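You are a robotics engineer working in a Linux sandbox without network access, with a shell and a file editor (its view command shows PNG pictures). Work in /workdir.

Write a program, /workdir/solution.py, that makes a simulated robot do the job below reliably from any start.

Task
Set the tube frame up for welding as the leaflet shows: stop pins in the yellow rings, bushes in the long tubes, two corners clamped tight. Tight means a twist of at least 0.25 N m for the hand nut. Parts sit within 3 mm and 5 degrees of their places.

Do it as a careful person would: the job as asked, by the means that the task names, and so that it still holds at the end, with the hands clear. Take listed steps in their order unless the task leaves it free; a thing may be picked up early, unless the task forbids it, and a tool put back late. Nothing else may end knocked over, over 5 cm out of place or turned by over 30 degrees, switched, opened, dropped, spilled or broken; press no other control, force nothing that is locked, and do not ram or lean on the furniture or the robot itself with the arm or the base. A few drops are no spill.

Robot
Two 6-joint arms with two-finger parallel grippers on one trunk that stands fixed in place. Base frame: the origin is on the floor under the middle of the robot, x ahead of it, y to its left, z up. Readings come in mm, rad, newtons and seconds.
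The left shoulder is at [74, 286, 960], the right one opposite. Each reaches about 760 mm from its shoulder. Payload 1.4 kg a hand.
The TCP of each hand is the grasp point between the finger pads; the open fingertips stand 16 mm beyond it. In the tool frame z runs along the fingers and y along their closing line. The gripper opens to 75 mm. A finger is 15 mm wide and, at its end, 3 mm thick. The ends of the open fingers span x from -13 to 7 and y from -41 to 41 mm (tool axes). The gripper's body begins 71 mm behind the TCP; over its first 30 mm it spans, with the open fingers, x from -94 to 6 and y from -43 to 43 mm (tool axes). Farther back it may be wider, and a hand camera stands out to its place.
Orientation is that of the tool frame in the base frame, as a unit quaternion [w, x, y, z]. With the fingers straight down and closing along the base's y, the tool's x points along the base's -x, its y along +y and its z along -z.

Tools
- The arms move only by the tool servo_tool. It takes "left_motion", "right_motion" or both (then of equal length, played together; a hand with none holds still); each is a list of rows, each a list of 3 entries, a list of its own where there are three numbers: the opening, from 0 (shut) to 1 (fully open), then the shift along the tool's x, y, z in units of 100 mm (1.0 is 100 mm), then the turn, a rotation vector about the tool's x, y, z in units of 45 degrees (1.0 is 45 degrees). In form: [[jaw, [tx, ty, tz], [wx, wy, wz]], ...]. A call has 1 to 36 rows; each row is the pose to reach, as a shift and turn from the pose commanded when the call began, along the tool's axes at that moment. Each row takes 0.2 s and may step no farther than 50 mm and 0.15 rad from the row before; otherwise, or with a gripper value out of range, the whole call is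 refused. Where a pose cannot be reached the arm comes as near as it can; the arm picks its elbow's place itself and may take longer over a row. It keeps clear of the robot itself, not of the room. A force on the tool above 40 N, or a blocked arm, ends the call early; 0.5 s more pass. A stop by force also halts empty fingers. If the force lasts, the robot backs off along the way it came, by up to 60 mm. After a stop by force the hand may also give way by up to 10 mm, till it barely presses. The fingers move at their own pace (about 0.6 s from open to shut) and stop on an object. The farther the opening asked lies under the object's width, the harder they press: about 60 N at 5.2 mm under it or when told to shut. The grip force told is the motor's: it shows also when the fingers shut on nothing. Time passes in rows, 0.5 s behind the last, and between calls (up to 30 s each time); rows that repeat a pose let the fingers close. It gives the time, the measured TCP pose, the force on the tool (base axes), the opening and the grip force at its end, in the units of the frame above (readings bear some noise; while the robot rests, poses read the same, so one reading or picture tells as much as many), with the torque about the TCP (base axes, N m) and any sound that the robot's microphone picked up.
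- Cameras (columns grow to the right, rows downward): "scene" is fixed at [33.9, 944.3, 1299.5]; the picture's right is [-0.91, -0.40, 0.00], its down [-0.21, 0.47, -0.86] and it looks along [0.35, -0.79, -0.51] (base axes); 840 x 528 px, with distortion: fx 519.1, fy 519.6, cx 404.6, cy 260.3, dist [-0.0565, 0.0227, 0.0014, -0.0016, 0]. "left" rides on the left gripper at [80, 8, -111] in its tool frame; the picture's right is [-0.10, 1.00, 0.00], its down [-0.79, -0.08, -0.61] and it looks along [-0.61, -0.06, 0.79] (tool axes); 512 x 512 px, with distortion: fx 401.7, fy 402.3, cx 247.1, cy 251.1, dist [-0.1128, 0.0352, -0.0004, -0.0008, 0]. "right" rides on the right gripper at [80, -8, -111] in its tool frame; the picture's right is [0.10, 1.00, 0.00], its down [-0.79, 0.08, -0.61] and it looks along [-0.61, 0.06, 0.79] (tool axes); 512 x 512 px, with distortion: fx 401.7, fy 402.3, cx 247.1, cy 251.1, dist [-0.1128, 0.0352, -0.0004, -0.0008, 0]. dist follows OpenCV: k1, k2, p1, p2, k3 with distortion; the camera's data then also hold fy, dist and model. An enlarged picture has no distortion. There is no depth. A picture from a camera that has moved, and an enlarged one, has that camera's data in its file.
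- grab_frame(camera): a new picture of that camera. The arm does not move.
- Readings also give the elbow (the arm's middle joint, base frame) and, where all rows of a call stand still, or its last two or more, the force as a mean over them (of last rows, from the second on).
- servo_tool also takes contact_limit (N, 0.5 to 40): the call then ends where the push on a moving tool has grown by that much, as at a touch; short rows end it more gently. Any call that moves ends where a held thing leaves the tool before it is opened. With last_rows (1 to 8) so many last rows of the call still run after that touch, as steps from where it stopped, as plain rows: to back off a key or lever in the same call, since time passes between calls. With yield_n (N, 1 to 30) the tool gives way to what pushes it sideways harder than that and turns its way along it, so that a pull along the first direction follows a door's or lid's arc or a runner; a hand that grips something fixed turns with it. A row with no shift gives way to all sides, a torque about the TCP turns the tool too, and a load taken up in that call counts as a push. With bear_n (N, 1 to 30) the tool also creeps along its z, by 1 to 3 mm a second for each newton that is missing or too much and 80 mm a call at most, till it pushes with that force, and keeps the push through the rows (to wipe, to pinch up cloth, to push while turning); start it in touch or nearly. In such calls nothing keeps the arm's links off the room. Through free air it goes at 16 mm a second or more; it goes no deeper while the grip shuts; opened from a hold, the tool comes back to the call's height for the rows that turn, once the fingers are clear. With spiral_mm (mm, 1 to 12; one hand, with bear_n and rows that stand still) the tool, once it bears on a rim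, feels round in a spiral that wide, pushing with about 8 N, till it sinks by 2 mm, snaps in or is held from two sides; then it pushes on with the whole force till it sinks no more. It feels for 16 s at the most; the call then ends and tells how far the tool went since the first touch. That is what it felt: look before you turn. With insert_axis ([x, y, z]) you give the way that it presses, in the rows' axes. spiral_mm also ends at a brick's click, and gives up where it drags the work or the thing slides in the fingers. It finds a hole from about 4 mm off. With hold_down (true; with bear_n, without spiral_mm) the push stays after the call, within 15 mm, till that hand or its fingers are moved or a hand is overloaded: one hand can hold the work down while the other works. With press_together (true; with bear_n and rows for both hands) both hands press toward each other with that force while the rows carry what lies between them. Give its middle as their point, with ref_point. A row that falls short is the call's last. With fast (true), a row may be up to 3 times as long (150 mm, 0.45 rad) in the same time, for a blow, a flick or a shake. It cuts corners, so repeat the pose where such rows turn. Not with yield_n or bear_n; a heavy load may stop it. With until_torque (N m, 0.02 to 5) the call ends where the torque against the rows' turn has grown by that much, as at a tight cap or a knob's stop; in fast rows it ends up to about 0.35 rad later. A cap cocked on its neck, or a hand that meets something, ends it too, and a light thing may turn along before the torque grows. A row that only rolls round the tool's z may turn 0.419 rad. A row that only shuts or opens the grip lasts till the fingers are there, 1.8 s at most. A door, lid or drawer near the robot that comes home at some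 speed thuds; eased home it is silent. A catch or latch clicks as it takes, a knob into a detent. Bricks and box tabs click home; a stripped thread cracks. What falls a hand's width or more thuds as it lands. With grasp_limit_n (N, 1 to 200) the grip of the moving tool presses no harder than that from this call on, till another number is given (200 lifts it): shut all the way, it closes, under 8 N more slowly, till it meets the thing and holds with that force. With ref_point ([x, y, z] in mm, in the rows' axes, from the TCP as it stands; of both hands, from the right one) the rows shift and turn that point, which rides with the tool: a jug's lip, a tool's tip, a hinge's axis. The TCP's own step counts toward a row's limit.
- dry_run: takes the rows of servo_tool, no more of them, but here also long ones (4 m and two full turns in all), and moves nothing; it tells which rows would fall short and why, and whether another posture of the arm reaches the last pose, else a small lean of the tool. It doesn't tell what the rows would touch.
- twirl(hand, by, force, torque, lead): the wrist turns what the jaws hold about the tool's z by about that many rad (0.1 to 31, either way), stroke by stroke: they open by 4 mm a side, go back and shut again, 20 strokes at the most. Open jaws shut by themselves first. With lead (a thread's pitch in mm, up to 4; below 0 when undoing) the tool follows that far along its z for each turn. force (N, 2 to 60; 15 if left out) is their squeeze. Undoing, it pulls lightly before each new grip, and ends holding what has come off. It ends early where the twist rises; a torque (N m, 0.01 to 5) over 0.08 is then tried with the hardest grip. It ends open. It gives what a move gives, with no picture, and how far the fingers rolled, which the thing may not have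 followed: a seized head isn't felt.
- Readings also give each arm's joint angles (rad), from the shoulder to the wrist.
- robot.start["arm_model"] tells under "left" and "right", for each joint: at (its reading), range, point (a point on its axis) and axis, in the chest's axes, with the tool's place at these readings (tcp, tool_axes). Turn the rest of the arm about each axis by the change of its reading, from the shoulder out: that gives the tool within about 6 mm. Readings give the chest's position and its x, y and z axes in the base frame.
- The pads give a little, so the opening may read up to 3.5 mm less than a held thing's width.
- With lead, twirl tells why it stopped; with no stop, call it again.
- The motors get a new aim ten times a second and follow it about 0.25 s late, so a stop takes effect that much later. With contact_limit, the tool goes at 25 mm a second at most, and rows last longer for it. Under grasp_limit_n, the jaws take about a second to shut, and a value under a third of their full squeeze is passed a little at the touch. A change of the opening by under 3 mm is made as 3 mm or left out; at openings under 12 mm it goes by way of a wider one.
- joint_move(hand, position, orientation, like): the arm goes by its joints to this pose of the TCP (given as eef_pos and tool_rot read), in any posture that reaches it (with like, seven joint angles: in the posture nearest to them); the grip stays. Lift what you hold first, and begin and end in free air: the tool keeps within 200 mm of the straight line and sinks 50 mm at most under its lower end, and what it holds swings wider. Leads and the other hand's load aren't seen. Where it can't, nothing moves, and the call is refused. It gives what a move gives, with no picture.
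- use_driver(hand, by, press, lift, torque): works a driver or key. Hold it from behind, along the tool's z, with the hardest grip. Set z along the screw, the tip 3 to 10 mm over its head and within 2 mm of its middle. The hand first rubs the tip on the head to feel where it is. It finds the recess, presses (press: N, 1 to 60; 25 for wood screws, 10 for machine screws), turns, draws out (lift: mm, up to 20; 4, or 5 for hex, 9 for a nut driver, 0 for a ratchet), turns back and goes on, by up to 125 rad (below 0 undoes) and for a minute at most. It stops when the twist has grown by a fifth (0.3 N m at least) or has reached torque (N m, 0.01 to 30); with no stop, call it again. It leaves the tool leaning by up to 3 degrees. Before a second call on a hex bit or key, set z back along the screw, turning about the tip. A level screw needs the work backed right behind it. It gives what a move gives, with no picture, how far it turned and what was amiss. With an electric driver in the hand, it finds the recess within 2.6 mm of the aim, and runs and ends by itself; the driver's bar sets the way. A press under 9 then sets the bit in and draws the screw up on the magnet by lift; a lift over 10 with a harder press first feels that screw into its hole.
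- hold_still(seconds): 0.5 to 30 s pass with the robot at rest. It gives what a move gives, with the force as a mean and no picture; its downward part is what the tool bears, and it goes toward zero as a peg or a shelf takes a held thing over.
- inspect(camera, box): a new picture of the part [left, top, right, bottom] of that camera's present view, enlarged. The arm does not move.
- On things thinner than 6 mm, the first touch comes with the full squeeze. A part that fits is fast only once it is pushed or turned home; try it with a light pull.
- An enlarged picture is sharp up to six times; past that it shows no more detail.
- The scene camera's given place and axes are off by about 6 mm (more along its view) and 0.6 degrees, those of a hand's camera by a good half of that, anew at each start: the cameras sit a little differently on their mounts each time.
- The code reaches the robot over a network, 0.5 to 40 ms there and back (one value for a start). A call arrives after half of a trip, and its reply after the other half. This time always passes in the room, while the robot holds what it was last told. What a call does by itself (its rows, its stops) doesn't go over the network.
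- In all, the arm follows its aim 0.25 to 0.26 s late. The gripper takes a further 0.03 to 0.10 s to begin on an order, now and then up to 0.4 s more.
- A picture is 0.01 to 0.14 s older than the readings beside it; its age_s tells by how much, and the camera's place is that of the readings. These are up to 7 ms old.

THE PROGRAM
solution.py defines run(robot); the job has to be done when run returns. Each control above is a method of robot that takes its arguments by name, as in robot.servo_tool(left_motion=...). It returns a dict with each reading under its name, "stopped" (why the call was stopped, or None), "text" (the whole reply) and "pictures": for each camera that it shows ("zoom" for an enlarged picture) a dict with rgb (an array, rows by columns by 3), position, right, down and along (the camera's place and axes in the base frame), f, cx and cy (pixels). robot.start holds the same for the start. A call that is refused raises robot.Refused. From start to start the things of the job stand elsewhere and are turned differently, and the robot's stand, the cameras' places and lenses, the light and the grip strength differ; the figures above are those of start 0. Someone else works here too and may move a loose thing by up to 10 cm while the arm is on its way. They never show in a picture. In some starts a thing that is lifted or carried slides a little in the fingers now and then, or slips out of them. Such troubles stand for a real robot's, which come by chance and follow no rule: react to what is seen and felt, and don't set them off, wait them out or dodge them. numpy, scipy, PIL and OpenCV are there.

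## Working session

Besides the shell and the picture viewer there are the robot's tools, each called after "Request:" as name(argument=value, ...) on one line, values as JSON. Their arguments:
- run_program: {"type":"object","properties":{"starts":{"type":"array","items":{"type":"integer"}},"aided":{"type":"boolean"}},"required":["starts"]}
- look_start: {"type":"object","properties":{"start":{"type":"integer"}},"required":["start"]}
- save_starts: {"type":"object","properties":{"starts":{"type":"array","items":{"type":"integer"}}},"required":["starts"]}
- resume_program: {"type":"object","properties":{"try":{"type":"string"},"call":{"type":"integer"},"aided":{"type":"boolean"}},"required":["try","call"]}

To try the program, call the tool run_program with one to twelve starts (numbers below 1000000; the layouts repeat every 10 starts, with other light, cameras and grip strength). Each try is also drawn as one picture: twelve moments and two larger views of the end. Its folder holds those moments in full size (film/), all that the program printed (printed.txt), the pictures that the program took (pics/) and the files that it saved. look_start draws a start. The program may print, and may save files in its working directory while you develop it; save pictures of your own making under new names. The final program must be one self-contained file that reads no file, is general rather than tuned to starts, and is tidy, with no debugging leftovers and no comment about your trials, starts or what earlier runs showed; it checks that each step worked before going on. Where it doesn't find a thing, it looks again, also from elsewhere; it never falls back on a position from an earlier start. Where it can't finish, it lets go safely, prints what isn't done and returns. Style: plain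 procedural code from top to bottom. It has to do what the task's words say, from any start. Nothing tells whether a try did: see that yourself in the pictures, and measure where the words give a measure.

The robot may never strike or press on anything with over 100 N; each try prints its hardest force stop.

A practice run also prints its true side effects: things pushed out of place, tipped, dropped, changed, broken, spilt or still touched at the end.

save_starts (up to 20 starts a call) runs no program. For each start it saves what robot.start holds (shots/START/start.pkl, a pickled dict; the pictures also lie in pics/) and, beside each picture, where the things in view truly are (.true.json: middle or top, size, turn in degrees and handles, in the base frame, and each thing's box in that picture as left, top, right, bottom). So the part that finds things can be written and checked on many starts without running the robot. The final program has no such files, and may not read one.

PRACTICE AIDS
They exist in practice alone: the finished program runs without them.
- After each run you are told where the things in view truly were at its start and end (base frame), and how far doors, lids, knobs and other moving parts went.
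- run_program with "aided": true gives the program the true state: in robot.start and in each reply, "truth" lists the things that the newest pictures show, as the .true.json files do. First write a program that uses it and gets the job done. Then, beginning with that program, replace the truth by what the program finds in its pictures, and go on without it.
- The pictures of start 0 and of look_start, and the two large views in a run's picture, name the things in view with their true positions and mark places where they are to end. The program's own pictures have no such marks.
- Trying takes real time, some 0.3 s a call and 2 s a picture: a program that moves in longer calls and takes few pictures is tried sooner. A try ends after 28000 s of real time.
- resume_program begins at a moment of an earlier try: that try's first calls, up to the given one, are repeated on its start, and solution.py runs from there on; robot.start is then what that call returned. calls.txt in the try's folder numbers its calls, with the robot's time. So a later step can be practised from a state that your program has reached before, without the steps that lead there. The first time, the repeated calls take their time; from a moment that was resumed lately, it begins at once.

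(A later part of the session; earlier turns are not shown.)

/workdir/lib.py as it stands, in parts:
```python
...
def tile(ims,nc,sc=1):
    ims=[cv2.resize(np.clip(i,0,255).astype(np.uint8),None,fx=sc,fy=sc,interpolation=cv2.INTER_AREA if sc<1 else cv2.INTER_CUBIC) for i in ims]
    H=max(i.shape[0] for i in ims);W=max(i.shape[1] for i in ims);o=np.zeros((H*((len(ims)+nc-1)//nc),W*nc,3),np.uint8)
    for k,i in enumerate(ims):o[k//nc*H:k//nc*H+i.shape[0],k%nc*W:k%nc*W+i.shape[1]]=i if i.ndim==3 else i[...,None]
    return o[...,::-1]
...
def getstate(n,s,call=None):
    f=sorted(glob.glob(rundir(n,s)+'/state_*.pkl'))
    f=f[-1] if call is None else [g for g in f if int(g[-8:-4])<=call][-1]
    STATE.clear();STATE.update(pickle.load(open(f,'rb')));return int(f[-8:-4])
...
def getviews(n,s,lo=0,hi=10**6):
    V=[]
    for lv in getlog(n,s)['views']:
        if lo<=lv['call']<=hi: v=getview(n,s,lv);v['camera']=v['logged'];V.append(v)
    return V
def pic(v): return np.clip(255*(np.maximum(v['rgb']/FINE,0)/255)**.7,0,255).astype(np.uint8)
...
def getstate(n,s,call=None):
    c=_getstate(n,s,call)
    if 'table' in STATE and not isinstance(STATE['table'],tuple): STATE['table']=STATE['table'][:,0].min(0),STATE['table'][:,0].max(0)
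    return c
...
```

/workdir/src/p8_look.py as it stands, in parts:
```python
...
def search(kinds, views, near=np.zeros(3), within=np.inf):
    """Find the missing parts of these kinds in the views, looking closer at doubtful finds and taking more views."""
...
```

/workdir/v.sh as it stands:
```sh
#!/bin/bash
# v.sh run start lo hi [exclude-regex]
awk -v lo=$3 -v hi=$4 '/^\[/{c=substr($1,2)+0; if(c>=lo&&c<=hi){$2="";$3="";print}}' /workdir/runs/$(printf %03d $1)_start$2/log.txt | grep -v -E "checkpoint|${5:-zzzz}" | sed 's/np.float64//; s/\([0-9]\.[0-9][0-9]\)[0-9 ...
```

Request:
run_program(starts=[90,91,92,93,94,95,96,97,98,99])

```text
start 90: the program ran to its end; ended at 2259 s after 1229 calls; force stops 0; side effects: none; picture: runs/029_start90/film.png
truly, at the start (base frame, mm): stop pin middle [313.0, -107.0, 760.0], turned 51.0 degrees; stop pin middle [700.0, -170.0, 760.0], turned -135.0 degrees; stop pin middle [505.0, -374.0, 760.0], turned 91.0 degrees; stop pin middle [496.0, -248.0, 760.0], turned -127.0 degrees; stop pin middle [686.0, -276.0, 760.0], turned -146.0 degrees; stop pin middle [398.0, -315.0, 760.0], turned 119.0 degrees; stop pin middle [555.0, -397.0, 752.0], turned -180.0 degrees; stop pin middle [667.0, -241.0, 752.0], turned 90.0 degrees; long tube middle [477.0, 293.0, 752.0], turned 0.0 degrees; long tube middle [587.0, 356.0, 752.0], turned 5.0 degrees; short tube middle [377.0, 566.0, 752.0], turned -14.0 degrees; short tube middle [575.0, 445.0, 752.0], turned -11.0 degrees; bronze bush middle [625.0, -454.0, 759.0], turned 106.0 degrees; clamp bar middle [490.0, -158.0, 747.0], turned -106.0 degrees; thick washer middle [740.0, -374.0, 744.0], turned -96.0 degrees; bronze bush middle [642.0, -334.0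, 751.0], turned 84.0 degrees
truly, at the end (base frame, mm): stop pin middle [430.0, 250.0, 775.0], turned -137.0 degrees; stop pin middle [580.0, 0.0, 775.0], turned -76.0 degrees; stop pin middle [530.0, -50.0, 775.0], turned -149.0 degrees; stop pin middle [430.0, -50.0, 775.0], turned -27.0 degrees; stop pin middle [380.0, 200.0, 775.0], turned -106.0 degrees; stop pin middle [380.0, 0.0, 775.0], turned 19.0 degrees; stop pin middle [580.0, 200.0, 775.0], turned -154.0 degrees; stop pin middle [530.0, 251.0, 775.0], turned 10.0 degrees; long tube middle [556.0, 100.0, 786.0], turned 90.0 degrees; long tube middle [405.0, 100.0, 786.0], turned -90.0 degrees; short tube middle [481.0, 226.0, 786.0], turned 180.0 degrees; short tube middle [481.0, -25.0, 786.0], turned 0.0 degrees; bronze bush middle [405.0, 100.0, 794.0], turned 125.0 degrees; clamp bar middle [529.0, 0.0, 806.0], turned -135.0 degrees; thick washer middle [430.0, 201.0, 829.0], turned -37.0 degrees; bronze bush middle [556.0, 100.0, 794.0], turned 97.0 degrees
Not done: 1 of 2 of the kind washer are not set.
Not done: 2 of 2 of the kind nut are not set.

start 91: the program ran to its end; ended at 1779 s after 934 calls; force stops 0; side effects: none; picture: runs/029_start91/film.png
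truly, at the start (base frame, mm): stop pin middle [541.0, -132.0, 760.0], turned -175.0 degrees; stop pin middle [216.0, -325.0, 760.0], turned -23.0 degrees; stop pin middle [246.0, -605.0, 760.0], turned -60.0 degrees; stop pin middle [360.0, -517.0, 760.0], turned 117.0 degrees; stop pin middle [393.0, -661.0, 760.0], turned -72.0 degrees; stop pin middle [545.0, -694.0, 760.0], turned -104.0 degrees; stop pin middle [310.0, -542.0, 760.0], turned -137.0 degrees; stop pin middle [396.0, -530.0, 752.0], turned 111.0 degrees; long tube middle [414.0, 91.0, 752.0], turned 180.0 degrees; long tube middle [380.0, 19.0, 752.0], turned -5.0 degrees; short tube middle [440.0, 312.0, 752.0], turned -137.0 degrees; short tube middle [500.0, 167.0, 752.0], turned -21.0 degrees; bronze bush middle [597.0, -565.0, 759.0], turned -21.0 degrees; clamp bar middle [434.0, -753.0, 747.0], turned -110.0 degrees; thick washer middle [337.0, -719.0, 744.0], turned -161.0 degrees; bronze bush middle [301.0, -398.0, 759.0], turned -28.0 degrees
truly, at the end (base frame, mm): stop pin middle [480.0, -100.0, 775.0], turned 5.0 degrees; stop pin middle [280.0, -100.0, 775.0], turned -54.0 degrees; stop pin middle [280.0, -300.0, 775.0], turned -110.0 degrees; stop pin middle [330.0, -350.0, 775.0], turned -101.0 degrees; stop pin middle [480.0, -300.0, 775.0], turned -2.0 degrees; stop pin middle [430.0, -50.0, 775.0], turned -63.0 degrees; stop pin middle [430.0, -350.0, 775.0], turned 172.0 degrees; stop pin middle [330.0, -50.0, 775.0], turned -94.0 degrees; long tube middle [455.0, -201.0, 786.0], turned 90.0 degrees; long tube middle [304.0, -201.0, 786.0], turned -90.0 degrees; short tube middle [381.0, -75.0, 786.0], turned -180.0 degrees; short tube middle [381.0, -326.0, 786.0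], turned 0.0 degrees; bronze bush middle [455.0, -200.0, 794.0], turned -1.0 degrees; clamp bar middle [330.0, -100.0, 806.0], turned -135.0 degrees; thick washer middle [330.0, -100.0, 817.0], turned 44.0 degrees; bronze bush middle [304.0, -201.0, 794.0], turned 72.0 degrees

start 92: the program ran to its end; ended at 1784 s after 1036 calls; force stops 0; side effects: none; picture: runs/029_start92/film.png
truly, at the start (base frame, mm): stop pin middle [509.0, -140.0, 760.0], turned 172.0 degrees; stop pin middle [340.0, -217.0, 760.0], turned 169.0 degrees; stop pin middle [490.0, -321.0, 760.0], turned -172.0 degrees; stop pin middle [441.0, -304.0, 760.0], turned 7.0 degrees; stop pin middle [481.0, -388.0, 760.0], turned 37.0 degrees; stop pin middle [700.0, -324.0, 760.0], turned 19.0 degrees; stop pin middle [782.0, -404.0, 752.0], turned -12.0 degrees; stop pin middle [464.0, -218.0, 760.0], turned 141.0 degrees; long tube middle [589.0, 330.0, 752.0], turned 179.0 degrees; long tube middle [506.0, 276.0, 752.0], turned -5.0 degrees; short tube middle [658.0, 474.0, 752.0], turned -177.0 degrees; short tube middle [431.0, 433.0, 752.0], turned 34.0 degrees; bronze bush middle [537.0, -367.0, 759.0], turned 8.0 degrees; clamp bar middle [571.0, -502.0, 747.0], turned -80.0 degrees; thick washer middle [473.0, -447.0, 744.0], turned 20.0 degrees; bronze bush middle [520.0, -275.0, 759.0], turned -34.0 degrees
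truly, at the end (base frame, mm): stop pin middle [580.0, 200.0, 775.0], turned -38.0 degrees; stop pin middle [430.0, -50.0, 775.0], turned -100.0 degrees; stop pin middle [580.0, -100.0, 775.0], turned 126.0 degrees; stop pin middle [430.0, 150.0, 775.0], turned 37.0 degrees; stop pin middle [630.0, -50.0, 775.0], turned 136.0 degrees; stop pin middle [480.0, 200.0, 775.0], turned 49.0 degrees; stop pin middle [630.0, 150.0, 775.0], turned 175.0 degrees; stop pin middle [480.0, -100.0, 775.0], turned -139.0 degrees; long tube middle [605.0, 50.0, 786.0], turned 90.0 degrees; long tube middle [454.0, 49.0, 786.0], turned -90.0 degrees; short tube middle [529.0, 175.0, 786.0], turned -180.0 degrees; short tube middle [530.0, -76.0, 786.0], turned 0.0 degrees; bronze bush middle [605.0, 50.0, 794.0], turned 87.0 degrees; clamp bar middle [480.0, 149.0, 806.0], turned 46.0 degrees; thick washer middle [581.0, -50.0, 817.0], turned -25.0 degrees; bronze bush middle [454.0, 49.0, 794.0], turned -5.0 degrees

start 93: the program ran to its end; ended at 2412 s after 1268 calls; force stops 0; side effects: none; picture: runs/029_start93/film.png
truly, at the start (base frame, mm): stop pin middle [448.0, -357.0, 760.0], turned -162.0 degrees; stop pin middle [510.0, -303.0, 760.0], turned -128.0 degrees; stop pin middle [674.0, 5.0, 752.0], turned -41.0 degrees; stop pin middle [652.0, -94.0, 760.0], turned -24.0 degrees; stop pin middle [311.0, -222.0, 760.0], turned 37.0 degrees; stop pin middle [534.0, -395.0, 752.0], turned 87.0 degrees; stop pin middle [697.0, -362.0, 760.0], turned 70.0 degrees; stop pin middle [359.0, -209.0, 760.0], turned 72.0 degrees; long tube middle [459.0, 391.0, 752.0], turned -179.0 degrees; long tube middle [526.0, 315.0, 752.0], turned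 2.0 degrees; short tube middle [551.0, 597.0, 752.0], turned -61.0 degrees; short tube middle [367.0, 445.0, 752.0], turned 0.0 degrees; bronze bush middle [754.0, -277.0, 759.0], turned 136.0 degrees; clamp bar middle [714.0, -190.0, 747.0], turned -99.0 degrees; thick washer middle [642.0, -39.0, 744.0], turned 34.0 degrees; bronze bush middle [697.0, -414.0, 759.0], turned 98.0 degrees
truly, at the end (base frame, mm): stop pin middle [380.0, 200.0, 775.0], turned -22.0 degrees; stop pin middle [580.0, 200.0, 775.0], turned -49.0 degrees; stop pin middle [580.0, 0.0, 775.0], turned -44.0 degrees; stop pin middle [380.0, 0.0, 775.0], turned -83.0 degrees; stop pin middle [530.0, 250.0, 775.0], turned 16.0 degrees; stop pin middle [430.0, 250.0, 775.0], turned 130.0 degrees; stop pin middle [430.0, -50.0, 775.0], turned 151.0 degrees; long tube middle [555.0, 100.0, 786.0], turned 90.0 degrees; long tube middle [405.0, 99.0, 786.0], turned -90.0 degrees; short tube middle [481.0, 225.0, 786.0], turned -180.0 degrees; short tube middle [480.0, -25.0, 786.0], turned 0.0 degrees; bronze bush middle [555.0, 101.0, 794.0], turned 146.0 degrees; clamp bar middle [429.0, 200.0, 806.0], turned -135.0 degrees; thick washer middle [530.0, 0.0, 817.0], turned 1.0 degrees; bronze bush middle [405.0, 99.0, 794.0], turned 153.0 degrees; clamp bar middle [529.0, 0.0, 806.0], turned -135.0 degrees

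start 94: the program ran to its end; ended at 1890 s after 1091 calls; force stops 0; side effects: none; picture: runs/029_start94/film.png
truly, at the start (base frame, mm): stop pin middle [331.0, -110.0, 760.0], turned 149.0 degrees; stop pin middle [457.0, -152.0, 760.0], turned -166.0 degrees; stop pin middle [731.0, -215.0, 760.0], turned 78.0 degrees; stop pin middle [502.0, -226.0, 760.0], turned 99.0 degrees; stop pin middle [381.0, -185.0, 760.0], turned 133.0 degrees; stop pin middle [391.0, -318.0, 760.0], turned 66.0 degrees; stop pin middle [725.0, -298.0, 760.0], turned 126.0 degrees; stop pin middle [741.0, -395.0, 760.0], turned -59.0 degrees; long tube middle [522.0, 345.0, 752.0], turned -178.0 degrees; long tube middle [492.0, 292.0, 752.0], turned -3.0 degrees; short tube middle [618.0, 530.0, 752.0], turned 142.0 degrees; short tube middle [569.0, 428.0, 752.0], turned 177.0 degrees; bronze bush middle [501.0, -319.0, 759.0], turned -170.0 degrees; clamp bar middle [593.0, -466.0, 747.0], turned 178.0 degrees; thick washer middle [357.0, -304.0, 744.0], turned -52.0 degrees; bronze bush middle [475.0, -391.0, 759.0], turned 107.0 degrees
truly, at the end (base frame, mm): stop pin middle [580.0, 200.0, 775.0], turned 88.0 degrees; stop pin middle [430.0, 150.0, 775.0], turned -177.0 degrees; stop pin middle [630.0, -50.0, 775.0], turned 155.0 degrees; stop pin middle [480.0, 200.0, 775.0], turned 145.0 degrees; stop pin middle [630.0, 150.0, 775.0], turned -99.0 degrees; long tube middle [605.0, 49.0, 786.0], turned 90.0 degrees; long tube middle [455.0, 50.0, 786.0], turned -90.0 degrees; short tube middle [530.0, -76.0, 786.0], turned 0.0 degrees; short tube middle [530.0, 176.0, 786.0], turned 180.0 degrees; bronze bush middle [455.0, 50.0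, 794.0], turned 130.0 degrees; clamp bar middle [481.0, 150.0, 806.0], turned -135.0 degrees; thick washer middle [481.0, 150.0, 817.0], turned -88.0 degrees; bronze bush middle [605.0, 49.0, 794.0], turned -143.0 degrees; clamp bar middle [580.0, -51.0, 806.0], turned -137.0 degrees; thick washer middle [580.0, -49.0, 817.0], turned 59.0 degrees; hand nut middle [480.0, 150.0, 837.0], turned 73.0 degrees

start 95: the program ran to its end; ended at 1842 s after 985 calls; force stops 0; side effects: none; picture: runs/029_start95/film.png
truly, at the start (base frame, mm): stop pin middle [449.0, -218.0, 760.0], turned -72.0 degrees; stop pin middle [333.0, -377.0, 760.0], turned -75.0 degrees; stop pin middle [345.0, -235.0, 760.0], turned -64.0 degrees; stop pin middle [633.0, -187.0, 760.0], turned 34.0 degrees; stop pin middle [499.0, -239.0, 771.0], turned -79.0 degrees; stop pin middle [493.0, -440.0, 760.0], turned 39.0 degrees; stop pin middle [446.0, -139.0, 760.0], turned 104.0 degrees; stop pin middle [281.0, -167.0, 760.0], turned 87.0 degrees; long tube middle [406.0, 398.0, 752.0], turned -178.0 degrees; long tube middle [405.0, 298.0, 752.0], turned -1.0 degrees; short tube middle [360.0, 624.0, 752.0], turned 68.0 degrees; short tube middle [325.0, 488.0, 752.0], turned 14.0 degrees; bronze bush middle [295.0, -293.0, 759.0], turned -103.0 degrees; clamp bar middle [270.0, -43.0, 747.0], turned 114.0 degrees; thick washer middle [408.0, -298.0, 744.0], turned -156.0 degrees; bronze bush middle [492.0, -101.0, 751.0], turned 151.0 degrees
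truly, at the end (base frame, mm): stop pin middle [480.0, -50.0, 775.0], turned -12.0 degrees; stop pin middle [330.0, 200.0, 775.0], turned -116.0 degrees; stop pin middle [380.0, 250.0, 775.0], turned -140.0 degrees; stop pin middle [530.0, 200.0, 775.0], turned 65.0 degrees; stop pin middle [530.0, 0.0, 775.0], turned -178.0 degrees; stop pin middle [480.0, 251.0, 775.0], turned 99.0 degrees; stop pin middle [380.0, -50.0, 775.0], turned -168.0 degrees; stop pin middle [330.0, 0.0, 775.0], turned 15.0 degrees; long tube middle [505.0, 101.0, 786.0], turned 90.0 degrees; long tube middle [355.0, 100.0, 786.0], turned -90.0 degrees; short tube middle [431.0, 226.0, 786.0], turned -180.0 degrees; short tube middle [429.0, -25.0, 786.0], turned 0.0 degrees; bronze bush middle [355.0, 100.0, 794.0], turned 57.0 degrees; clamp bar middle [380.0, 200.0, 806.0], turned -135.0 degrees; thick washer middle [380.0, 200.0, 817.0], turned 168.0 degrees; bronze bush middle [505.0, 101.0, 794.0], turned 53.0 degrees

start 96: the program ran to its end; ended at 1693 s after 919 calls; force stops 0; side effects: none; picture: runs/029_start96/film.png
truly, at the start (base frame, mm): stop pin middle [638.0, 63.0, 760.0], turned -24.0 degrees; stop pin middle [554.0, -98.0, 760.0], turned 65.0 degrees; stop pin middle [392.0, -213.0, 760.0], turned -82.0 degrees; stop pin middle [385.0, -296.0, 760.0], turned 139.0 degrees; stop pin middle [415.0, -132.0, 760.0], turned 97.0 degrees; stop pin middle [451.0, -288.0, 760.0], turned 95.0 degrees; stop pin middle [650.0, -195.0, 760.0], turned 143.0 degrees; stop pin middle [658.0, -419.0, 760.0], turned -109.0 degrees; long tube middle [519.0, 406.0, 752.0], turned 175.0 degrees; long tube middle [524.0, 317.0, 752.0], turned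 2.0 degrees; short tube middle [524.0, 623.0, 752.0], turned 81.0 degrees; short tube middle [455.0, 478.0, 752.0], turned -5.0 degrees; bronze bush middle [540.0, -435.0, 759.0], turned 66.0 degrees; clamp bar middle [322.0, -9.0, 747.0], turned -88.0 degrees; thick washer middle [420.0, -375.0, 744.0], turned 135.0 degrees; bronze bush middle [296.0, -100.0, 759.0], turned -104.0 degrees
truly, at the end (base frame, mm): stop pin middle [580.0, 0.0, 775.0], turned -4.0 degrees; stop pin middle [380.0, 200.0, 775.0], turned 44.0 degrees; stop pin middle [380.0, 0.0, 775.0], turned 158.0 degrees; stop pin middle [580.0, 200.0, 775.0], turned -131.0 degrees; stop pin middle [430.0, -50.0, 775.0], turned 168.0 degrees; stop pin middle [430.0, 250.0, 775.0], turned 172.0 degrees; stop pin middle [530.0, 251.0, 775.0], turned 52.0 degrees; long tube middle [555.0, 99.0, 786.0], turned 90.0 degrees; long tube middle [405.0, 99.0, 786.0], turned -90.0 degrees; short tube middle [482.0, 225.0, 786.0], turned -180.0 degrees; short tube middle [479.0, -26.0, 786.0], turned 0.0 degrees; bronze bush middle [555.0, 99.0, 794.0], turned -164.0 degrees; clamp bar middle [430.0, 200.0, 806.0], turned 45.0 degrees; thick washer middle [430.0, 200.0, 817.0], turned 169.0 degrees; bronze bush middle [405.0, 99.0, 794.0], turned -13.0 degrees; clamp bar middle [531.0, 0.0, 806.0], turned 45.0 degrees

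start 97: the program ran to its end; ended at 2174 s after 1275 calls; force stops 0; side effects: none; picture: runs/029_start97/film.png
truly, at the start (base frame, mm): stop pin middle [247.0, -394.0, 760.0], turned -19.0 degrees; stop pin middle [356.0, -661.0, 760.0], turned -71.0 degrees; stop pin middle [534.0, -337.0, 760.0], turned 28.0 degrees; stop pin middle [514.0, -714.0, 760.0], turned -91.0 degrees; stop pin middle [562.0, -536.0, 760.0], turned 0.0 degrees; stop pin middle [292.0, -533.0, 760.0], turned 142.0 degrees; stop pin middle [459.0, -719.0, 760.0], turned -111.0 degrees; stop pin middle [291.0, -603.0, 760.0], turned 104.0 degrees; long tube middle [404.0, 310.0, 752.0], turned 176.0 degrees; long tube middle [401.0, 30.0, 752.0], turned 8.0 degrees; short tube middle [394.0, 229.0, 752.0], turned -172.0 degrees; short tube middle [522.0, 139.0, 752.0], turned -156.0 degrees; bronze bush middle [586.0, -475.0, 759.0], turned -78.0 degrees; clamp bar middle [397.0, -446.0, 747.0], turned 79.0 degrees; thick washer middle [651.0, -578.0, 744.0], turned -103.0 degrees; bronze bush middle [256.0, -474.0, 759.0], turned -100.0 degrees
truly, at the end (base frame, mm): stop pin middle [330.0, -350.0, 775.0], turned -88.0 degrees; stop pin middle [280.0, -100.0, 775.0], turned 78.0 degrees; stop pin middle [480.0, -300.0, 775.0], turned -2.0 degrees; stop pin middle [330.0, -50.0, 775.0], turned 39.0 degrees; stop pin middle [480.0, -100.0, 775.0], turned 31.0 degrees; stop pin middle [430.0, -350.0, 775.0], turned -57.0 degrees; stop pin middle [430.0, -50.0, 775.0], turned -91.0 degrees; stop pin middle [280.0, -300.0, 775.0], turned -86.0 degrees; long tube middle [305.0, -200.0, 786.0], turned -90.0 degrees; long tube middle [456.0, -200.0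, 786.0], turned 90.0 degrees; short tube middle [381.0, -325.0, 786.0], turned 0.0 degrees; short tube middle [381.0, -74.0, 786.0], turned 180.0 degrees; bronze bush middle [455.0, -200.0, 794.0], turned -58.0 degrees; clamp bar middle [430.0, -300.0, 806.0], turned -134.0 degrees; thick washer middle [330.0, -100.0, 817.0], turned -2.0 degrees; bronze bush middle [305.0, -200.0, 794.0], turned 38.0 degrees

start 98: the program ran to its end; ended at 1663 s after 932 calls; force stops 0; side effects: none; picture: runs/029_start98/film.png
truly, at the start (base frame, mm): stop pin middle [372.0, -256.0, 760.0], turned -11.0 degrees; stop pin middle [425.0, -102.0, 760.0], turned -160.0 degrees; stop pin middle [314.0, -175.0, 760.0], turned -16.0 degrees; stop pin middle [447.0, -381.0, 760.0], turned -17.0 degrees; stop pin middle [403.0, -302.0, 760.0], turned -80.0 degrees; stop pin middle [301.0, -340.0, 760.0], turned -153.0 degrees; stop pin middle [514.0, -281.0, 760.0], turned -29.0 degrees; stop pin middle [697.0, -244.0, 760.0], turned -164.0 degrees; long tube middle [599.0, 395.0, 752.0], turned -179.0 degrees; long tube middle [400.0, 322.0, 752.0], turned 172.0 degrees; short tube middle [547.0, 581.0, 752.0], turned -53.0 degrees; short tube middle [373.0, 471.0, 752.0], turned 0.0 degrees; bronze bush middle [753.0, -397.0, 759.0], turned -97.0 degrees; clamp bar middle [473.0, -197.0, 747.0], turned -87.0 degrees; thick washer middle [318.0, -385.0, 744.0], turned 25.0 degrees; bronze bush middle [428.0, -217.0, 759.0], turned 9.0 degrees
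truly, at the end (base frame, mm): stop pin middle [380.0, 200.0, 775.0], turned 92.0 degrees; stop pin middle [430.0, -50.0, 775.0], turned 99.0 degrees; stop pin middle [380.0, 1.0, 775.0], turned -146.0 degrees; stop pin middle [530.0, 251.0, 775.0], turned -146.0 degrees; stop pin middle [580.0, 1.0, 775.0], turned -169.0 degrees; stop pin middle [430.0, 250.0, 775.0], turned -41.0 degrees; stop pin middle [530.0, -50.0, 775.0], turned -29.0 degrees; stop pin middle [580.0, 200.0, 775.0], turned 68.0 degrees; long tube middle [405.0, 100.0, 786.0], turned -90.0 degrees; long tube middle [556.0, 99.0, 786.0], turned 90.0 degrees; short tube middle [483.0, 225.0, 786.0], turned -179.0 degrees; short tube middle [480.0, -25.0, 786.0], turned 0.0 degrees; bronze bush middle [830.0, -392.0, 759.0], turned 4.0 degrees; clamp bar middle [473.0, -197.0, 747.0], turned -87.0 degrees; thick washer middle [318.0, -385.0, 744.0], turned 25.0 degrees; bronze bush middle [405.0, 100.0, 794.0], turned 120.0 degrees
Not done: 1 of 2 of the kind bush are not set.
Not done: 2 of 2 of the kind bar are not set.
Not done: 2 of 2 of the kind washer are not set.
Not done: 2 of 2 of the kind nut are not set.

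start 99: the program ran to its end; ended at 2099 s after 1172 calls; force stops 1, the hardest at 40 N; side effects: none; picture: runs/029_start99/film.png
truly, at the start (base frame, mm): stop pin middle [520.0, -458.0, 760.0], turned 2.0 degrees; stop pin middle [496.0, -189.0, 760.0], turned 128.0 degrees; stop pin middle [489.0, -412.0, 760.0], turned 50.0 degrees; stop pin middle [472.0, -352.0, 760.0], turned 117.0 degrees; stop pin middle [342.0, -142.0, 760.0], turned -132.0 degrees; stop pin middle [595.0, -461.0, 760.0], turned -125.0 degrees; stop pin middle [615.0, -142.0, 760.0], turned 91.0 degrees; stop pin middle [536.0, -375.0, 752.0], turned 90.0 degrees; long tube middle [532.0, 359.0, 752.0], turned -5.0 degrees; long tube middle [544.0, 271.0, 752.0], turned -7.0 degrees; short tube middle [571.0, 510.0, 752.0], turned -76.0 degrees; short tube middle [398.0, 521.0, 752.0], turned 90.0 degrees; bronze bush middle [680.0, -78.0, 759.0], turned 126.0 degrees; clamp bar middle [756.0, -348.0, 747.0], turned 6.0 degrees; thick washer middle [371.0, -277.0, 744.0], turned -162.0 degrees; bronze bush middle [612.0, -511.0, 759.0], turned -166.0 degrees
truly, at the end (base frame, mm): stop pin middle [480.0, 200.0, 775.0], turned 121.0 degrees; stop pin middle [430.0, 151.0, 775.0], turned -148.0 degrees; stop pin middle [630.0, -49.0, 775.0], turned -56.0 degrees; stop pin middle [630.0, 150.0, 775.0], turned -18.0 degrees; stop pin middle [580.0, 201.0, 775.0], turned -142.0 degrees; long tube middle [604.0, 50.0, 786.0], turned -90.0 degrees; long tube middle [455.0, 50.0, 786.0], turned -90.0 degrees; short tube middle [530.0, 176.0, 786.0], turned -180.0 degrees; short tube middle [529.0, -75.0, 786.0], turned 0.0 degrees; bronze bush middle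 [604.0, 50.0, 794.0], turned 135.0 degrees; clamp bar middle [580.0, -49.0, 806.0], turned 45.0 degrees; thick washer middle [581.0, -49.0, 817.0], turned -178.0 degrees; bronze bush middle [455.0, 50.0, 794.0], turned -147.0 degrees; clamp bar middle [480.0, 150.0, 806.0], turned -135.0 degrees; thick washer middle [480.0, 150.0, 817.0], turned -168.0 degrees; hand nut middle [480.0, 150.0, 837.0], turned 74.0 degrees
```

```bash
cd /workdir; for s in 90 91 92 93 94 95 96 97 98 99; do echo "== $s $(grep -c MISHAP runs/029_start$s/log.txt) mishaps, $(grep -c ' DRAG ' runs/029_start$s/log.txt) drags, $(grep -c MISS runs/029_start$s/log.txt) misses, $(grep -c NUDGE runs/029_start$s/log.txt) nudges"; grep -h "MISHAP" runs/029_start$s/log.txt | cut -c1-120; done
```

```text
== 90 3 mishaps, 2 drags, 1 misses, 4 nudges
[91 190s 16:28] MISHAP a pin is not where it should be
[231 434s 21:31] MISHAP a pin is not where it should be
[857 1472s 42:50] MISHAP a washer is not where it was left
== 91 0 mishaps, 1 drags, 3 misses, 3 nudges
== 92 0 mishaps, 2 drags, 9 misses, 3 nudges
== 93 5 mishaps, 3 drags, 8 misses, 2 nudges
[208 378s 21:26] MISHAP a pin is not where it was left
[246 450s 23:03] MISHAP the right arm stopped: stopped in row 7 (right hand): the held thing left the tool; the commande
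[338 626s 26:42] MISHAP a pin is not where it was left
[354 667s 27:38] MISHAP the left arm stopped: stopped in row 7 (left hand): the held thing left the tool; the commanded 
[716 1358s 42:10] MISHAP the right arm stopped: stopped in row 5 (right hand): the held thing left the tool; the command
== 94 0 mishaps, 0 drags, 5 misses, 4 nudges
== 95 2 mishaps, 2 drags, 3 misses, 5 nudges
[169 316s 20:30] MISHAP a pin is not where it was left
[185 355s 21:11] MISHAP a pin is not where it should be
== 96 0 mishaps, 1 drags, 2 misses, 3 nudges
== 97 3 mishaps, 3 drags, 21 misses, 2 nudges
[620 1009s 34:24] MISHAP the right arm stopped: stopped in row 8 (right hand): the held thing left the tool; the command
[844 1346s 41:23] MISHAP a washer would not go in
[975 1513s 45:29] MISHAP a washer would not go in
== 98 1 mishaps, 5 drags, 0 misses, 3 nudges
[585 935s 33:33] MISHAP the right arm stopped: stopped in row 1 (right hand): the held thing left the tool; the commande
== 99 5 mishaps, 1 drags, 5 misses, 5 nudges
[232 403s 22:19] MISHAP a pin is not where it should be
[352 598s 26:06] MISHAP a long tube has turned in the fingers
[353 599s 26:08] MISHAP the left arm stopped: stopped in row 4 (left hand): the force on the tool passed its limit at 40
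[593 962s 34:20] MISHAP a short tube is not where it should be
[607 997s 35:03] MISHAP the left arm stopped: stopped in row 7 (left hand): the held thing left the tool; the commanded 
```

```bash
cd /workdir; ./v.sh 29 90 0 2000 'settled|sight |trim|shove|pushed|dip|grip|seen|closed' 170 | tail -75
```

```text
[390 PUT pin 1.03 [-0. 0. -0.] [-0.06 -1.17 -0.16]
[390 MOVE long tube [107.47 256.4 -21.5 ] [-75.3 0. ] left 0.7 [20/0>20/0 gaps [8, 8]]
[412 PUT long tube 1.09 [ 0. 0. -0.06] [ 2.89 -0.88 0.08]
[412 DRAG long tube [ -4. 193.88 -21.5 ] [0. 0. 1.] left 1.9 0.5 4.44 [ 0. 45. 0.] [10. 20. 15.]
[417 touch [ 0.34 1.16 0.66 0.07 -0.02 -0.41] [ 0.01 0.81 0.37 -0.53 0.07 -0.16]
[418 drawn [ 1.82 -7.55 2.16] [ 0.83 1.34 0.36 0.23 -1.97 0.76]
[426 REVIEWED 3 {'long tube': 0} [('long tube', (0.91), array([ -3., 246., -22.]), array([-0., 0., 1.]))]
[426 DRAGGED [ -3.12 245.8 -21.5 174.9 -0. 0. 1. ] [ -4. 238.88 -21.5 179.7 0. 0. 1. ]
[426 MOVE long tube [ -3.12 245.8 -21.5 ] [75.3 0. ] left 0.7 [-9/0>-9/0 gaps [8, 8]]
[464 PUT long tube 1.05 [ 0. -0. -0.37] [-2.24 0.15 -0.07]
[471 INSPECT long tube 1.01 [-72.47 -1.2 12.47] 89.96 3.07 0.04
[471 INSPECT long tube 1.0 [73.06 0.14 12.47] -90.38 2.25 0.38
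[471 NUDGE long tube left [ 0. -0. 7.5] [8]
[478 wanted [-2.83 1.2 ] 0.04
[490 NUDGE long tube left [-31.74 0. 8.13] [8]
[499 wanted [ 2.24 -0.14] 0.38
[530 INSPECT long tube 0.96 [-74.42 0.02 12.5 ] 90.06 0.88 0.06
[530 INSPECT long tube 1.02 [73.11 0.56 12.47] -88.56 2.26 1.44
[530 NUDGE long tube left [-16.74 0. 8.13] [8]
[536 wanted [ 2.19 -0.56] -1.44
[552 INSPECT long tube 1.02 [-74.43 -0.01 12.49] 90.07 0.87 0.07
[552 INSPECT long tube 1.01 [75.68 0.07 12.47] -89.9 0.39 0.1
[552 MOVE short tube [ 94.1 345.51 -21.5 ] [ -0. -125.3] left 0.8 [20/0>20/0 gaps [8, 8]]
[574 PUT short tube 1.06 [-0. -0. 0.25] [ 2.46 -0.24 -0.07]
[574 MOVE short tube [-103.75 466.24 -21.5 ] [-125. 425.] left 2.5 [0/0>0/0 gaps [8, 8]]
[592 PUT short tube 1.08 [-0. 0. -0.17] [-0.88 0.22 -0.69]
[592 MOVE short tube [-125.88 425.22 -21.5 ] [ 0. 125.3] left 0.2 [0/0>0/0 gaps [8, 8]]
[617 PUT short tube 1.0 [ 0. -0. 0.07] [-0.92 0.25 -0.22]
[617 MOVE bush [ 145.52 -555.42 -15. ] [-74.43 -0.01] right 1.8 [35/0>35/0 gaps [8, 8]]
[639 PUT bush 1.0 [-0. 0. 0.] [ 1.55 0.43 -1.4 ]
[639 MOVE bush [ 162.61 -436.1 -23. ] [ -25. -425.] right 6.7 [40/0>41/0 gaps [8, 8]]
[661 PUT bush 0.96 [-0. -1.07 -0.21] [-1.43 0.13 -1.14]
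[661 MOVE bush [ -26.43 -424.87 -23. ] [75.68 0.07] right 2.3 [-31/0>47/0 gaps [8, 8]]
[685 PUT bush 0.98 [-0. 0. -0.] [ 2.34 1.66 -1.54]
[698 INSPECT long tube 0.97 [-74.52 -0.03 12.41] 90.02 0.78 0.02
[698 INSPECT long tube 1.01 [75.75 -0.14 12.45] -89.88 0.47 0.12
[698 INSPECT short tube 0.86 [ 1.89 125.49 12.5 ] 0.1 1.9 0.1
[698 INSPECT short tube 0.97 [ 0.34 -125.61 12.47] -179.71 0.46 0.29
[698 NUDGE short tube left [-0. 0. 7.5] [8]
[704 wanted [-1.89 -0.19] -0.1
[724 INSPECT long tube 1.01 [-74.49 -0.02 12.41] 90.01 0.81 0.02
[724 INSPECT long tube 0.99 [75.74 0.08 12.42] -89.94 0.45 0.06
[724 INSPECT short tube 0.96 [ 0.96 125.59 12.5 ] -0.03 1.0 0.03
[724 INSPECT short tube 1.0 [ 0.37 -125.65 12.42] -179.83 0.52 0.17
[724 MOVE bar [ 10.21 -258.36 -27. ] [ 50. -100.] right 1.7 [30/0>29/0 gaps [8, 5]]
[747 PUT bar 0.89 [ 0. -0. -0.22] [-0.84 -0.7 0.25]
[747 MOVE bar [ -86.4 -282.2 -27. ] [-50. 100.] right 2.4 [38/0>38/0 gaps [8, 8]]
[769 PUT bar 1.0 [ 0. -0. 0.] [ 1.32 2.6 10.14]
[780 INSPECT long tube 0.98 [-74.53 -0.03 12.45] 90.02 0.78 0.03
[780 INSPECT long tube 0.96 [75.8 -0.44 12.42] -89.88 0.67 0.12
[780 INSPECT short tube 0.92 [ 0.95 125.58 12.46] -0.02 0.99 0.02
[780 INSPECT short tube 0.96 [ 0.34 -125.55 12.49] -179.71 0.42 0.29
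[780 INSPECT bar 0.9 [ 49.53 -100.24 32.03] 44.7 0.53 0.3
[780 INSPECT bar 0.84 [-50.05 98.64 32.01] 45.26 1.36 0.26
[780 MOVE washer [ 28.23 -408.34 -29.5 ] [ 50. -100.] right 1.3 [30/0>29/0 gaps [8, 8]]
[802 PUT washer 0.98 [-0. -0. 0.] [ 0.75 0.76 -0.59]
[802 DRAG washer [ 260.2 -476.65 -29.5 ] [-0. 0. 1.] right 3.91 2.08 8.1 [-56.29 -32.5 0. ] [340. 60. 75.]
[811 touch [ 0.68 1.28 2.71 -0.49 0.34 0.27] [-0.14 0.76 -0.31 -0.3 0.21 0.24]
[812 drawn [-3.68 -1.06 0.15] [-0.49 -0.57 0.3 2.61 -0.03 -0.63]
[822 REVIEWED 3 {'washer': 0} [('washer', (0.97), array([ 209., -509., -30.]), array([-0., 0., 1.]))]
[822 DRAGGED [ 208.53 -509.13 -29.5 -0. -0. 0. 1. ] [ 203.91 -509.15 -29.5 0. -0. 0. 1. ]
[822 MOVE washer [ 208.53 -509.13 -29.5 ] [-50. 100.] right 3.0 [44/0>44/0 gaps [8, 8]]
[841 MISS 0 [4.85 7.32] 1.54 news [-1.69 -1.05 0.78]
[852 PLUMB [-3.19 -0.05 11.72 0.09 0.11 0.2 ] [ 0.05 0.66 0.48 2.93 -0.02 -0.02]
[854 PLUMB [-2.25 -1.92 10.45 0.18 -0.4 0.19] [0.14 1.22 0.89 2.67 0.08 0.07]
[857 PUT washer 0.22 [-0. 0. -0.] [-7.01 -4.11 -2.56]
[857 MISHAP a washer is not where it was left
[868 GONE washer [-50. 100. 43.5]
[882 REVIEWED 9 {'washer': 1} [('long tube', (0.96), array([76., -0., 12.]), array([-0., 0., 1.]))]
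[882 SEARCH washer []
[953 SEARCH washer []
[1019 SEARCH washer []
[1083 SEARCH washer []
[1149 SEARCH washer [array([ 331.27, -205.42, -21. ])]
[1229 memory 336 cpu 294.89 real 2787.35
```

```bash
cd /workdir; ./v.sh 29 90 822 885 'settled|sight ' 170; cat > t97.py <<'E'
from lib import *
V=getviews(29,90,826,870)
print([v['call'] for v in V])
ims=[cv2.resize(pic(v),(420,420)) for v in V[:8]]
cv2.imwrite('/tmp/m.png',tile(ims,4))
E
python3 t97.py
```

```text
[822 REVIEWED 3 {'washer': 0} [('washer', (0.97), array([ 209., -509., -30.]), array([-0., 0., 1.]))]
[822 DRAGGED [ 208.53 -509.13 -29.5 -0. -0. 0. 1. ] [ 203.91 -509.15 -29.5 0. -0. 0. 1. ]
[822 MOVE washer [ 208.53 -509.13 -29.5 ] [-50. 100.] right 3.0 [44/0>44/0 gaps [8, 8]]
[824 seen washer 0.8 [-0. -0. 0.] [ 0.98 0.4 -0.04]
[826 trim [0.04 0.78 0. 0. ] [-0.13 0.57 0.05 -0.49 -0.64 -0.53]
[827 trim [-1.88 0.62 -3.88 -0. ] [-0.08 1.06 -0.26 0.18 -0.2 -0.49]
[828 trim [ 0.65 -0.05 1.9 -0. ] [-0.11 0.5 0.08 -0.11 -0.26 -0.29]
[829 trim [ 0.21 0.49 0.55 -0. ] [-0.07 0.4 -0.08 -0.05 -0.19 -0.29]
[830 closed 24.6 [ 1.14 -0.74 -0.74 -0.18 -0.21 -0.13]
[833 grip 0.91 0.93 [ 1.07 -0.03 -1.07 -0.29]
[834 trim [ 1.16 0.57 -0.2 -0. ] [ 0.18 0.21 0.52 -0.99 0.19 0.34]
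[835 trim [ 0.71 0.87 -0.18 -0. ] [ 0.25 0.2 0.52 -1.13 0.48 0.35]
[836 trim [ 0.05 0.49 -0.72 0. ] [ 0.18 0.24 0.46 -1.06 0.07 0.26]
[837 trim [-0.83 -0.1 0. 0. ] [ 0.22 0.37 -0.23 -0.16 0.15 0.24]
[838 trim [0. 0.08 0. 0. ] [ 0.2 0.22 0.16 -0.56 -0.21 0.06]
[839 dip [ 0.96 -0.29 6.68] [ 0.77 0.38 0.66 -0.28 -0.07 0.25] [ 0.2 1.06 -0.08 -0.03 -0.02 0.05]
[840 pushed [ 7.72 0.96 21.62 -0.19 -1.96 0.16] [ 0.12 0.88 2.09 -0.91 -0.11 -0.02]
[841 grip 0.95 0.93 [ 0.44 0.04 -0.69 -0.16]
[841 MISS 0 [4.85 7.32] 1.54 news [-1.69 -1.05 0.78]
[843 trim [ 0.26 -2.55 -8.36 0. ] [ 0.14 -0.86 -0.12 -0.38 0.01 -0.14]
[844 trim [-1.01 -2.12 -5.96 0. ] [ 0.11 -0.75 0.57 -0.62 0.12 -0.07]
[845 trim [0.63 0.94 0. 0. ] [ 0.14 -0.62 -0.34 -0.19 0.44 -0.04]
[846 trim [0.56 0.89 0. 0. ] [ 0.14 -0.69 -0.24 -0.8 0.44 -0.03]
[847 trim [-1.13 -0.79 0. 0. ] [ 0.13 -0.66 -0.24 -0.31 0.22 -0.05]
[848 trim [-1.42 -0.36 -0.09 0. ] [ 0.17 -0.6 -0.27 -0.06 0.27 -0.06]
[849 trim [0.23 0.33 0. 0. ] [ 0.14 -0.7 -0.03 -0.56 -0.13 -0.05]
[850 dip [ 0.56 -0.25 6.99] [ 0.07 -0.2 0.1 0.06 -0.19 0.2 ] [ 0.12 0.71 0.37 -0.69 -0.12 0.06]
[851 pushed [ 0.05 -0.07 20.83 0.07 -0.8 0.27] [ 0.12 1.34 1.25 -2.25 -0.12 -0.03]
[852 PLUMB [-3.19 -0.05 11.72 0.09 0.11 0.2 ] [ 0.05 0.66 0.48 2.93 -0.02 -0.02]
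[853 pushed [-1.24 0.06 11.26 0.11 -0.57 0.27] [ 0.04 1.27 1.12 -2.04 -0.03 -0.12]
[854 PLUMB [-2.25 -1.92 10.45 0.18 -0.4 0.19] [0.14 1.22 0.89 2.67 0.08 0.07]
[857 PUT washer 0.22 [-0. 0. -0.] [-7.01 -4.11 -2.56]
[857 MISHAP a washer is not where it was left
[868 GONE washer [-50. 100. 43.5]
[882 REVIEWED 9 {'washer': 1} [('long tube', (0.96), array([76., -0., 12.]), array([-0., 0., 1.]))]
[882 SEARCH washer []Traceback (most recent call last):
  File "/workdir/t97.py", line 2, in <module>
    V=getviews(29,90,826,870)
  File "/workdir/lib.py", line 69, in getviews
    if lo<=lv['call']<=hi: v=getview(n,s,lv);v['camera']=v['logged'];V.append(v)
                             ~~~~~~~^^^^^^^^
  File "/workdir/lib.py", line 58, in getview
    v=make_view(lv['hand'],load(f),lv['q'],lv['drive'],lv['width']);v['call']=lv['call'];v['model']=v['camera'];v['logged']=lv['camera'];return v
  File "/workdir/src/p3_see.py", line 20, in make_view
    place_view(view)
    ~~~~~~~~~~^^^^^^
  File "/workdir/src/p3_see.py", line 26, in place_view
    view['camera'] = true_tool(hand, view['q'], view['drive']) @ mount(hand)
                     ~~~~~~~~~^^^^^^^^^^^^^^^^^^^^^^^^^^^^^^^^
  File "/workdir/src/p1_arm.py", line 74, in true_tool
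    errors = STATE[hand]['errors']
             ~~~~~^^^^^^
KeyError: 'right'
```

```bash
cd /workdir; cat > mv.py <<'E'
from lib import *
n,s,lo,hi=map(int,sys.argv[1:5]);getstate(n,s,max(lo,100))
V=getviews(n,s,lo,hi)
print([v['call'] for v in V])
ims=[cv2.resize(pic(v),(420,420)) for v in V[:8]]
cv2.imwrite('/tmp/m.png',tile(ims,4))
E
python3 mv.py 29 90 830 870
```

```text
[833, 841, 857, 862, 866, 868, 870]
```

View /tmp/m.png

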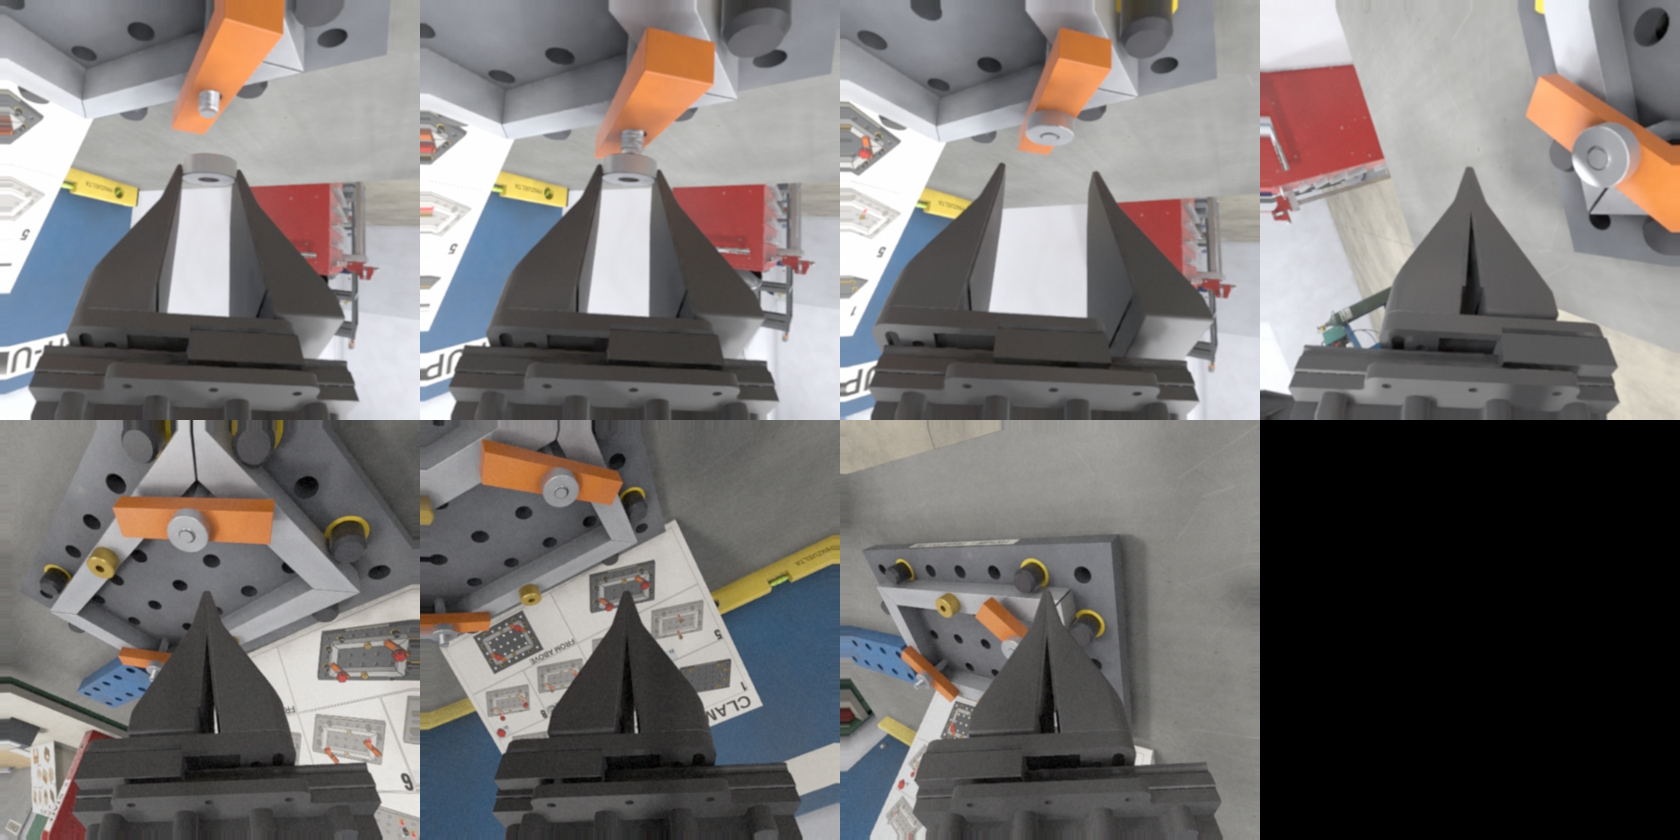

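```bash
cd /workdir; ./v.sh 29 90 747 781 'settled|sight ' 170; python3 - <<'E'
import glob,re
import numpy as np
D={}
for f in sorted(glob.glob('runs/02[0-9]_start*/log.txt')):
    for l in open(f):
        m=re.search(r'PUT (\D+) (\S+) \[(.*)\] \[(.*)\]',l)
        if m and float(m.group(2))>.45: D.setdefault(m.group(1),[]).append((float(m.group(4).split()[2]),f[5:16],l.split()[0]))
for k,v in D.items():
    z=np.array([a[0] for a in v]);print(k,len(z),z.mean().round(2),z.std().round(2),sorted(v)[-5:])
E
python3 mv.py 29 90 750 781
```

```text
[747 PUT bar 0.89 [ 0. -0. -0.22] [-0.84 -0.7 0.25]
[747 MOVE bar [ -86.4 -282.2 -27. ] [-50. 100.] right 2.4 [38/0>38/0 gaps [8, 8]]
[749 seen bar 0.94 [-0. 0. -0.36] [1.33 1.46 0.38]
[750 trim [0.02 1.71 0. 0.04] [-0.12 0.55 -0.13 -0.06 0.48 0.27]
[751 trim [-0.63 1.16 0. 0.11] [-0.19 0.38 0.38 -0.3 0.49 0.09]
[752 closed 21.3 [-1.16 -0.44 -0.15 -0.07 -0.06 0.31]
[757 grip 0.95 1.0 [ 0.24 0.06 0.69 -0.06]
[759 trim [ 6.46 2.44 0. -0.16] [ 0.19 -0.49 0.13 -2.5 0.77 0.38]
[760 trim [ 1.18 0.93 -0.38 -0.04] [ 0.18 -0.45 -0.01 -2.11 0.48 0.33]
[761 trim [-0.27 -0.26 0. 0.02] [ 0.18 -0.81 0.03 -1.92 0.34 0.12]
[762 dip [ 1.28 -0.01 5.91] [-0.85 0.34 -7.29 -0.29 1.07 0.31] [ 0.12 -0.08 -0.1 -1.64 0.31 0.09]
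[763 pushed [ 0.9 0.87 10.82 -0.32 0.46 0.42] [ 0.08 0.77 0.72 -2.72 0.21 -0.01]
[764 pushed [ 0.96 1.23 10.82 -0.36 0.22 0.39] [ 0.05 0.92 0.67 -3.19 0.2 0.01]
[769 PUT bar 1.0 [ 0. -0. 0.] [ 1.32 2.6 10.14]
[780 INSPECT long tube 0.98 [-74.53 -0.03 12.45] 90.02 0.78 0.03
[780 INSPECT long tube 0.96 [75.8 -0.44 12.42] -89.88 0.67 0.12
[780 INSPECT short tube 0.92 [ 0.95 125.58 12.46] -0.02 0.99 0.02
[780 INSPECT short tube 0.96 [ 0.34 -125.55 12.49] -179.71 0.42 0.29
[780 INSPECT bar 0.9 [ 49.53 -100.24 32.03] 44.7 0.53 0.3
[780 INSPECT bar 0.84 [-50.05 98.64 32.01] 45.26 1.36 0.26
[780 MOVE washer [ 28.23 -408.34 -29.5 ] [ 50. -100.] right 1.3 [30/0>29/0 gaps [8, 8]]
pin 692 -0.52 0.49 [(1.22, '026_start80', '[296'), (1.31, '022_start50', '[416'), (1.78, '022_start55', '[223'), (2.01, '023_start69', '[216'), (2.75, '026_start80', '[253')]
long tube 165 0.07 0.49 [(0.73, '026_start87', '[350'), (0.84, '029_start94', '[367'), (0.85, '020_start44', '[937'), (0.91, '022_start59', '[351'), (0.94, '024_start72', '[367')]
short tube 178 -0.07 0.51 [(0.93, '023_start60', '[579'), (1.07, '026_start87', '[467'), (1.19, '022_start51', '[503'), (1.22, '024_start76', '[520'), (1.3, '020_start44', '[962')]
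bush 117 -1.44 0.37 [(-0.85, '029_start96', '[515'), (-0.72, '023_start60', '[647'), (-0.72, '024_start76', '[633'), (-0.62, '020_start46', '[521'), (-0.51, '023_start60', '[620')]
bar 119 0.35 1.74 [(2.91, '025_start38', '[1331'), (5.75, '026_start87', '[539'), (9.51, '025_start31', '[1342'), (10.14, '029_start90', '[769'), (10.29, '024_start78', '[731')]
washer 101 0.3 0.35 [(0.76, '029_start91', '[691'), (0.77, '023_start64', '[721'), (0.84, '020_start49', '[721'), (0.97, '024_start71', '[593'), (0.99, '024_start76', '[821')]
nut 111 -0.07 0.94 [(1.53, '023_start62', '[999'), (1.79, '022_start58', '[859'), (2.2, '024_start78', '[947'), (3.98, '020_start49', '[897'), (6.14, '020_start48', '[1002')]
[757, 769, 771, 774, 778, 780]
```

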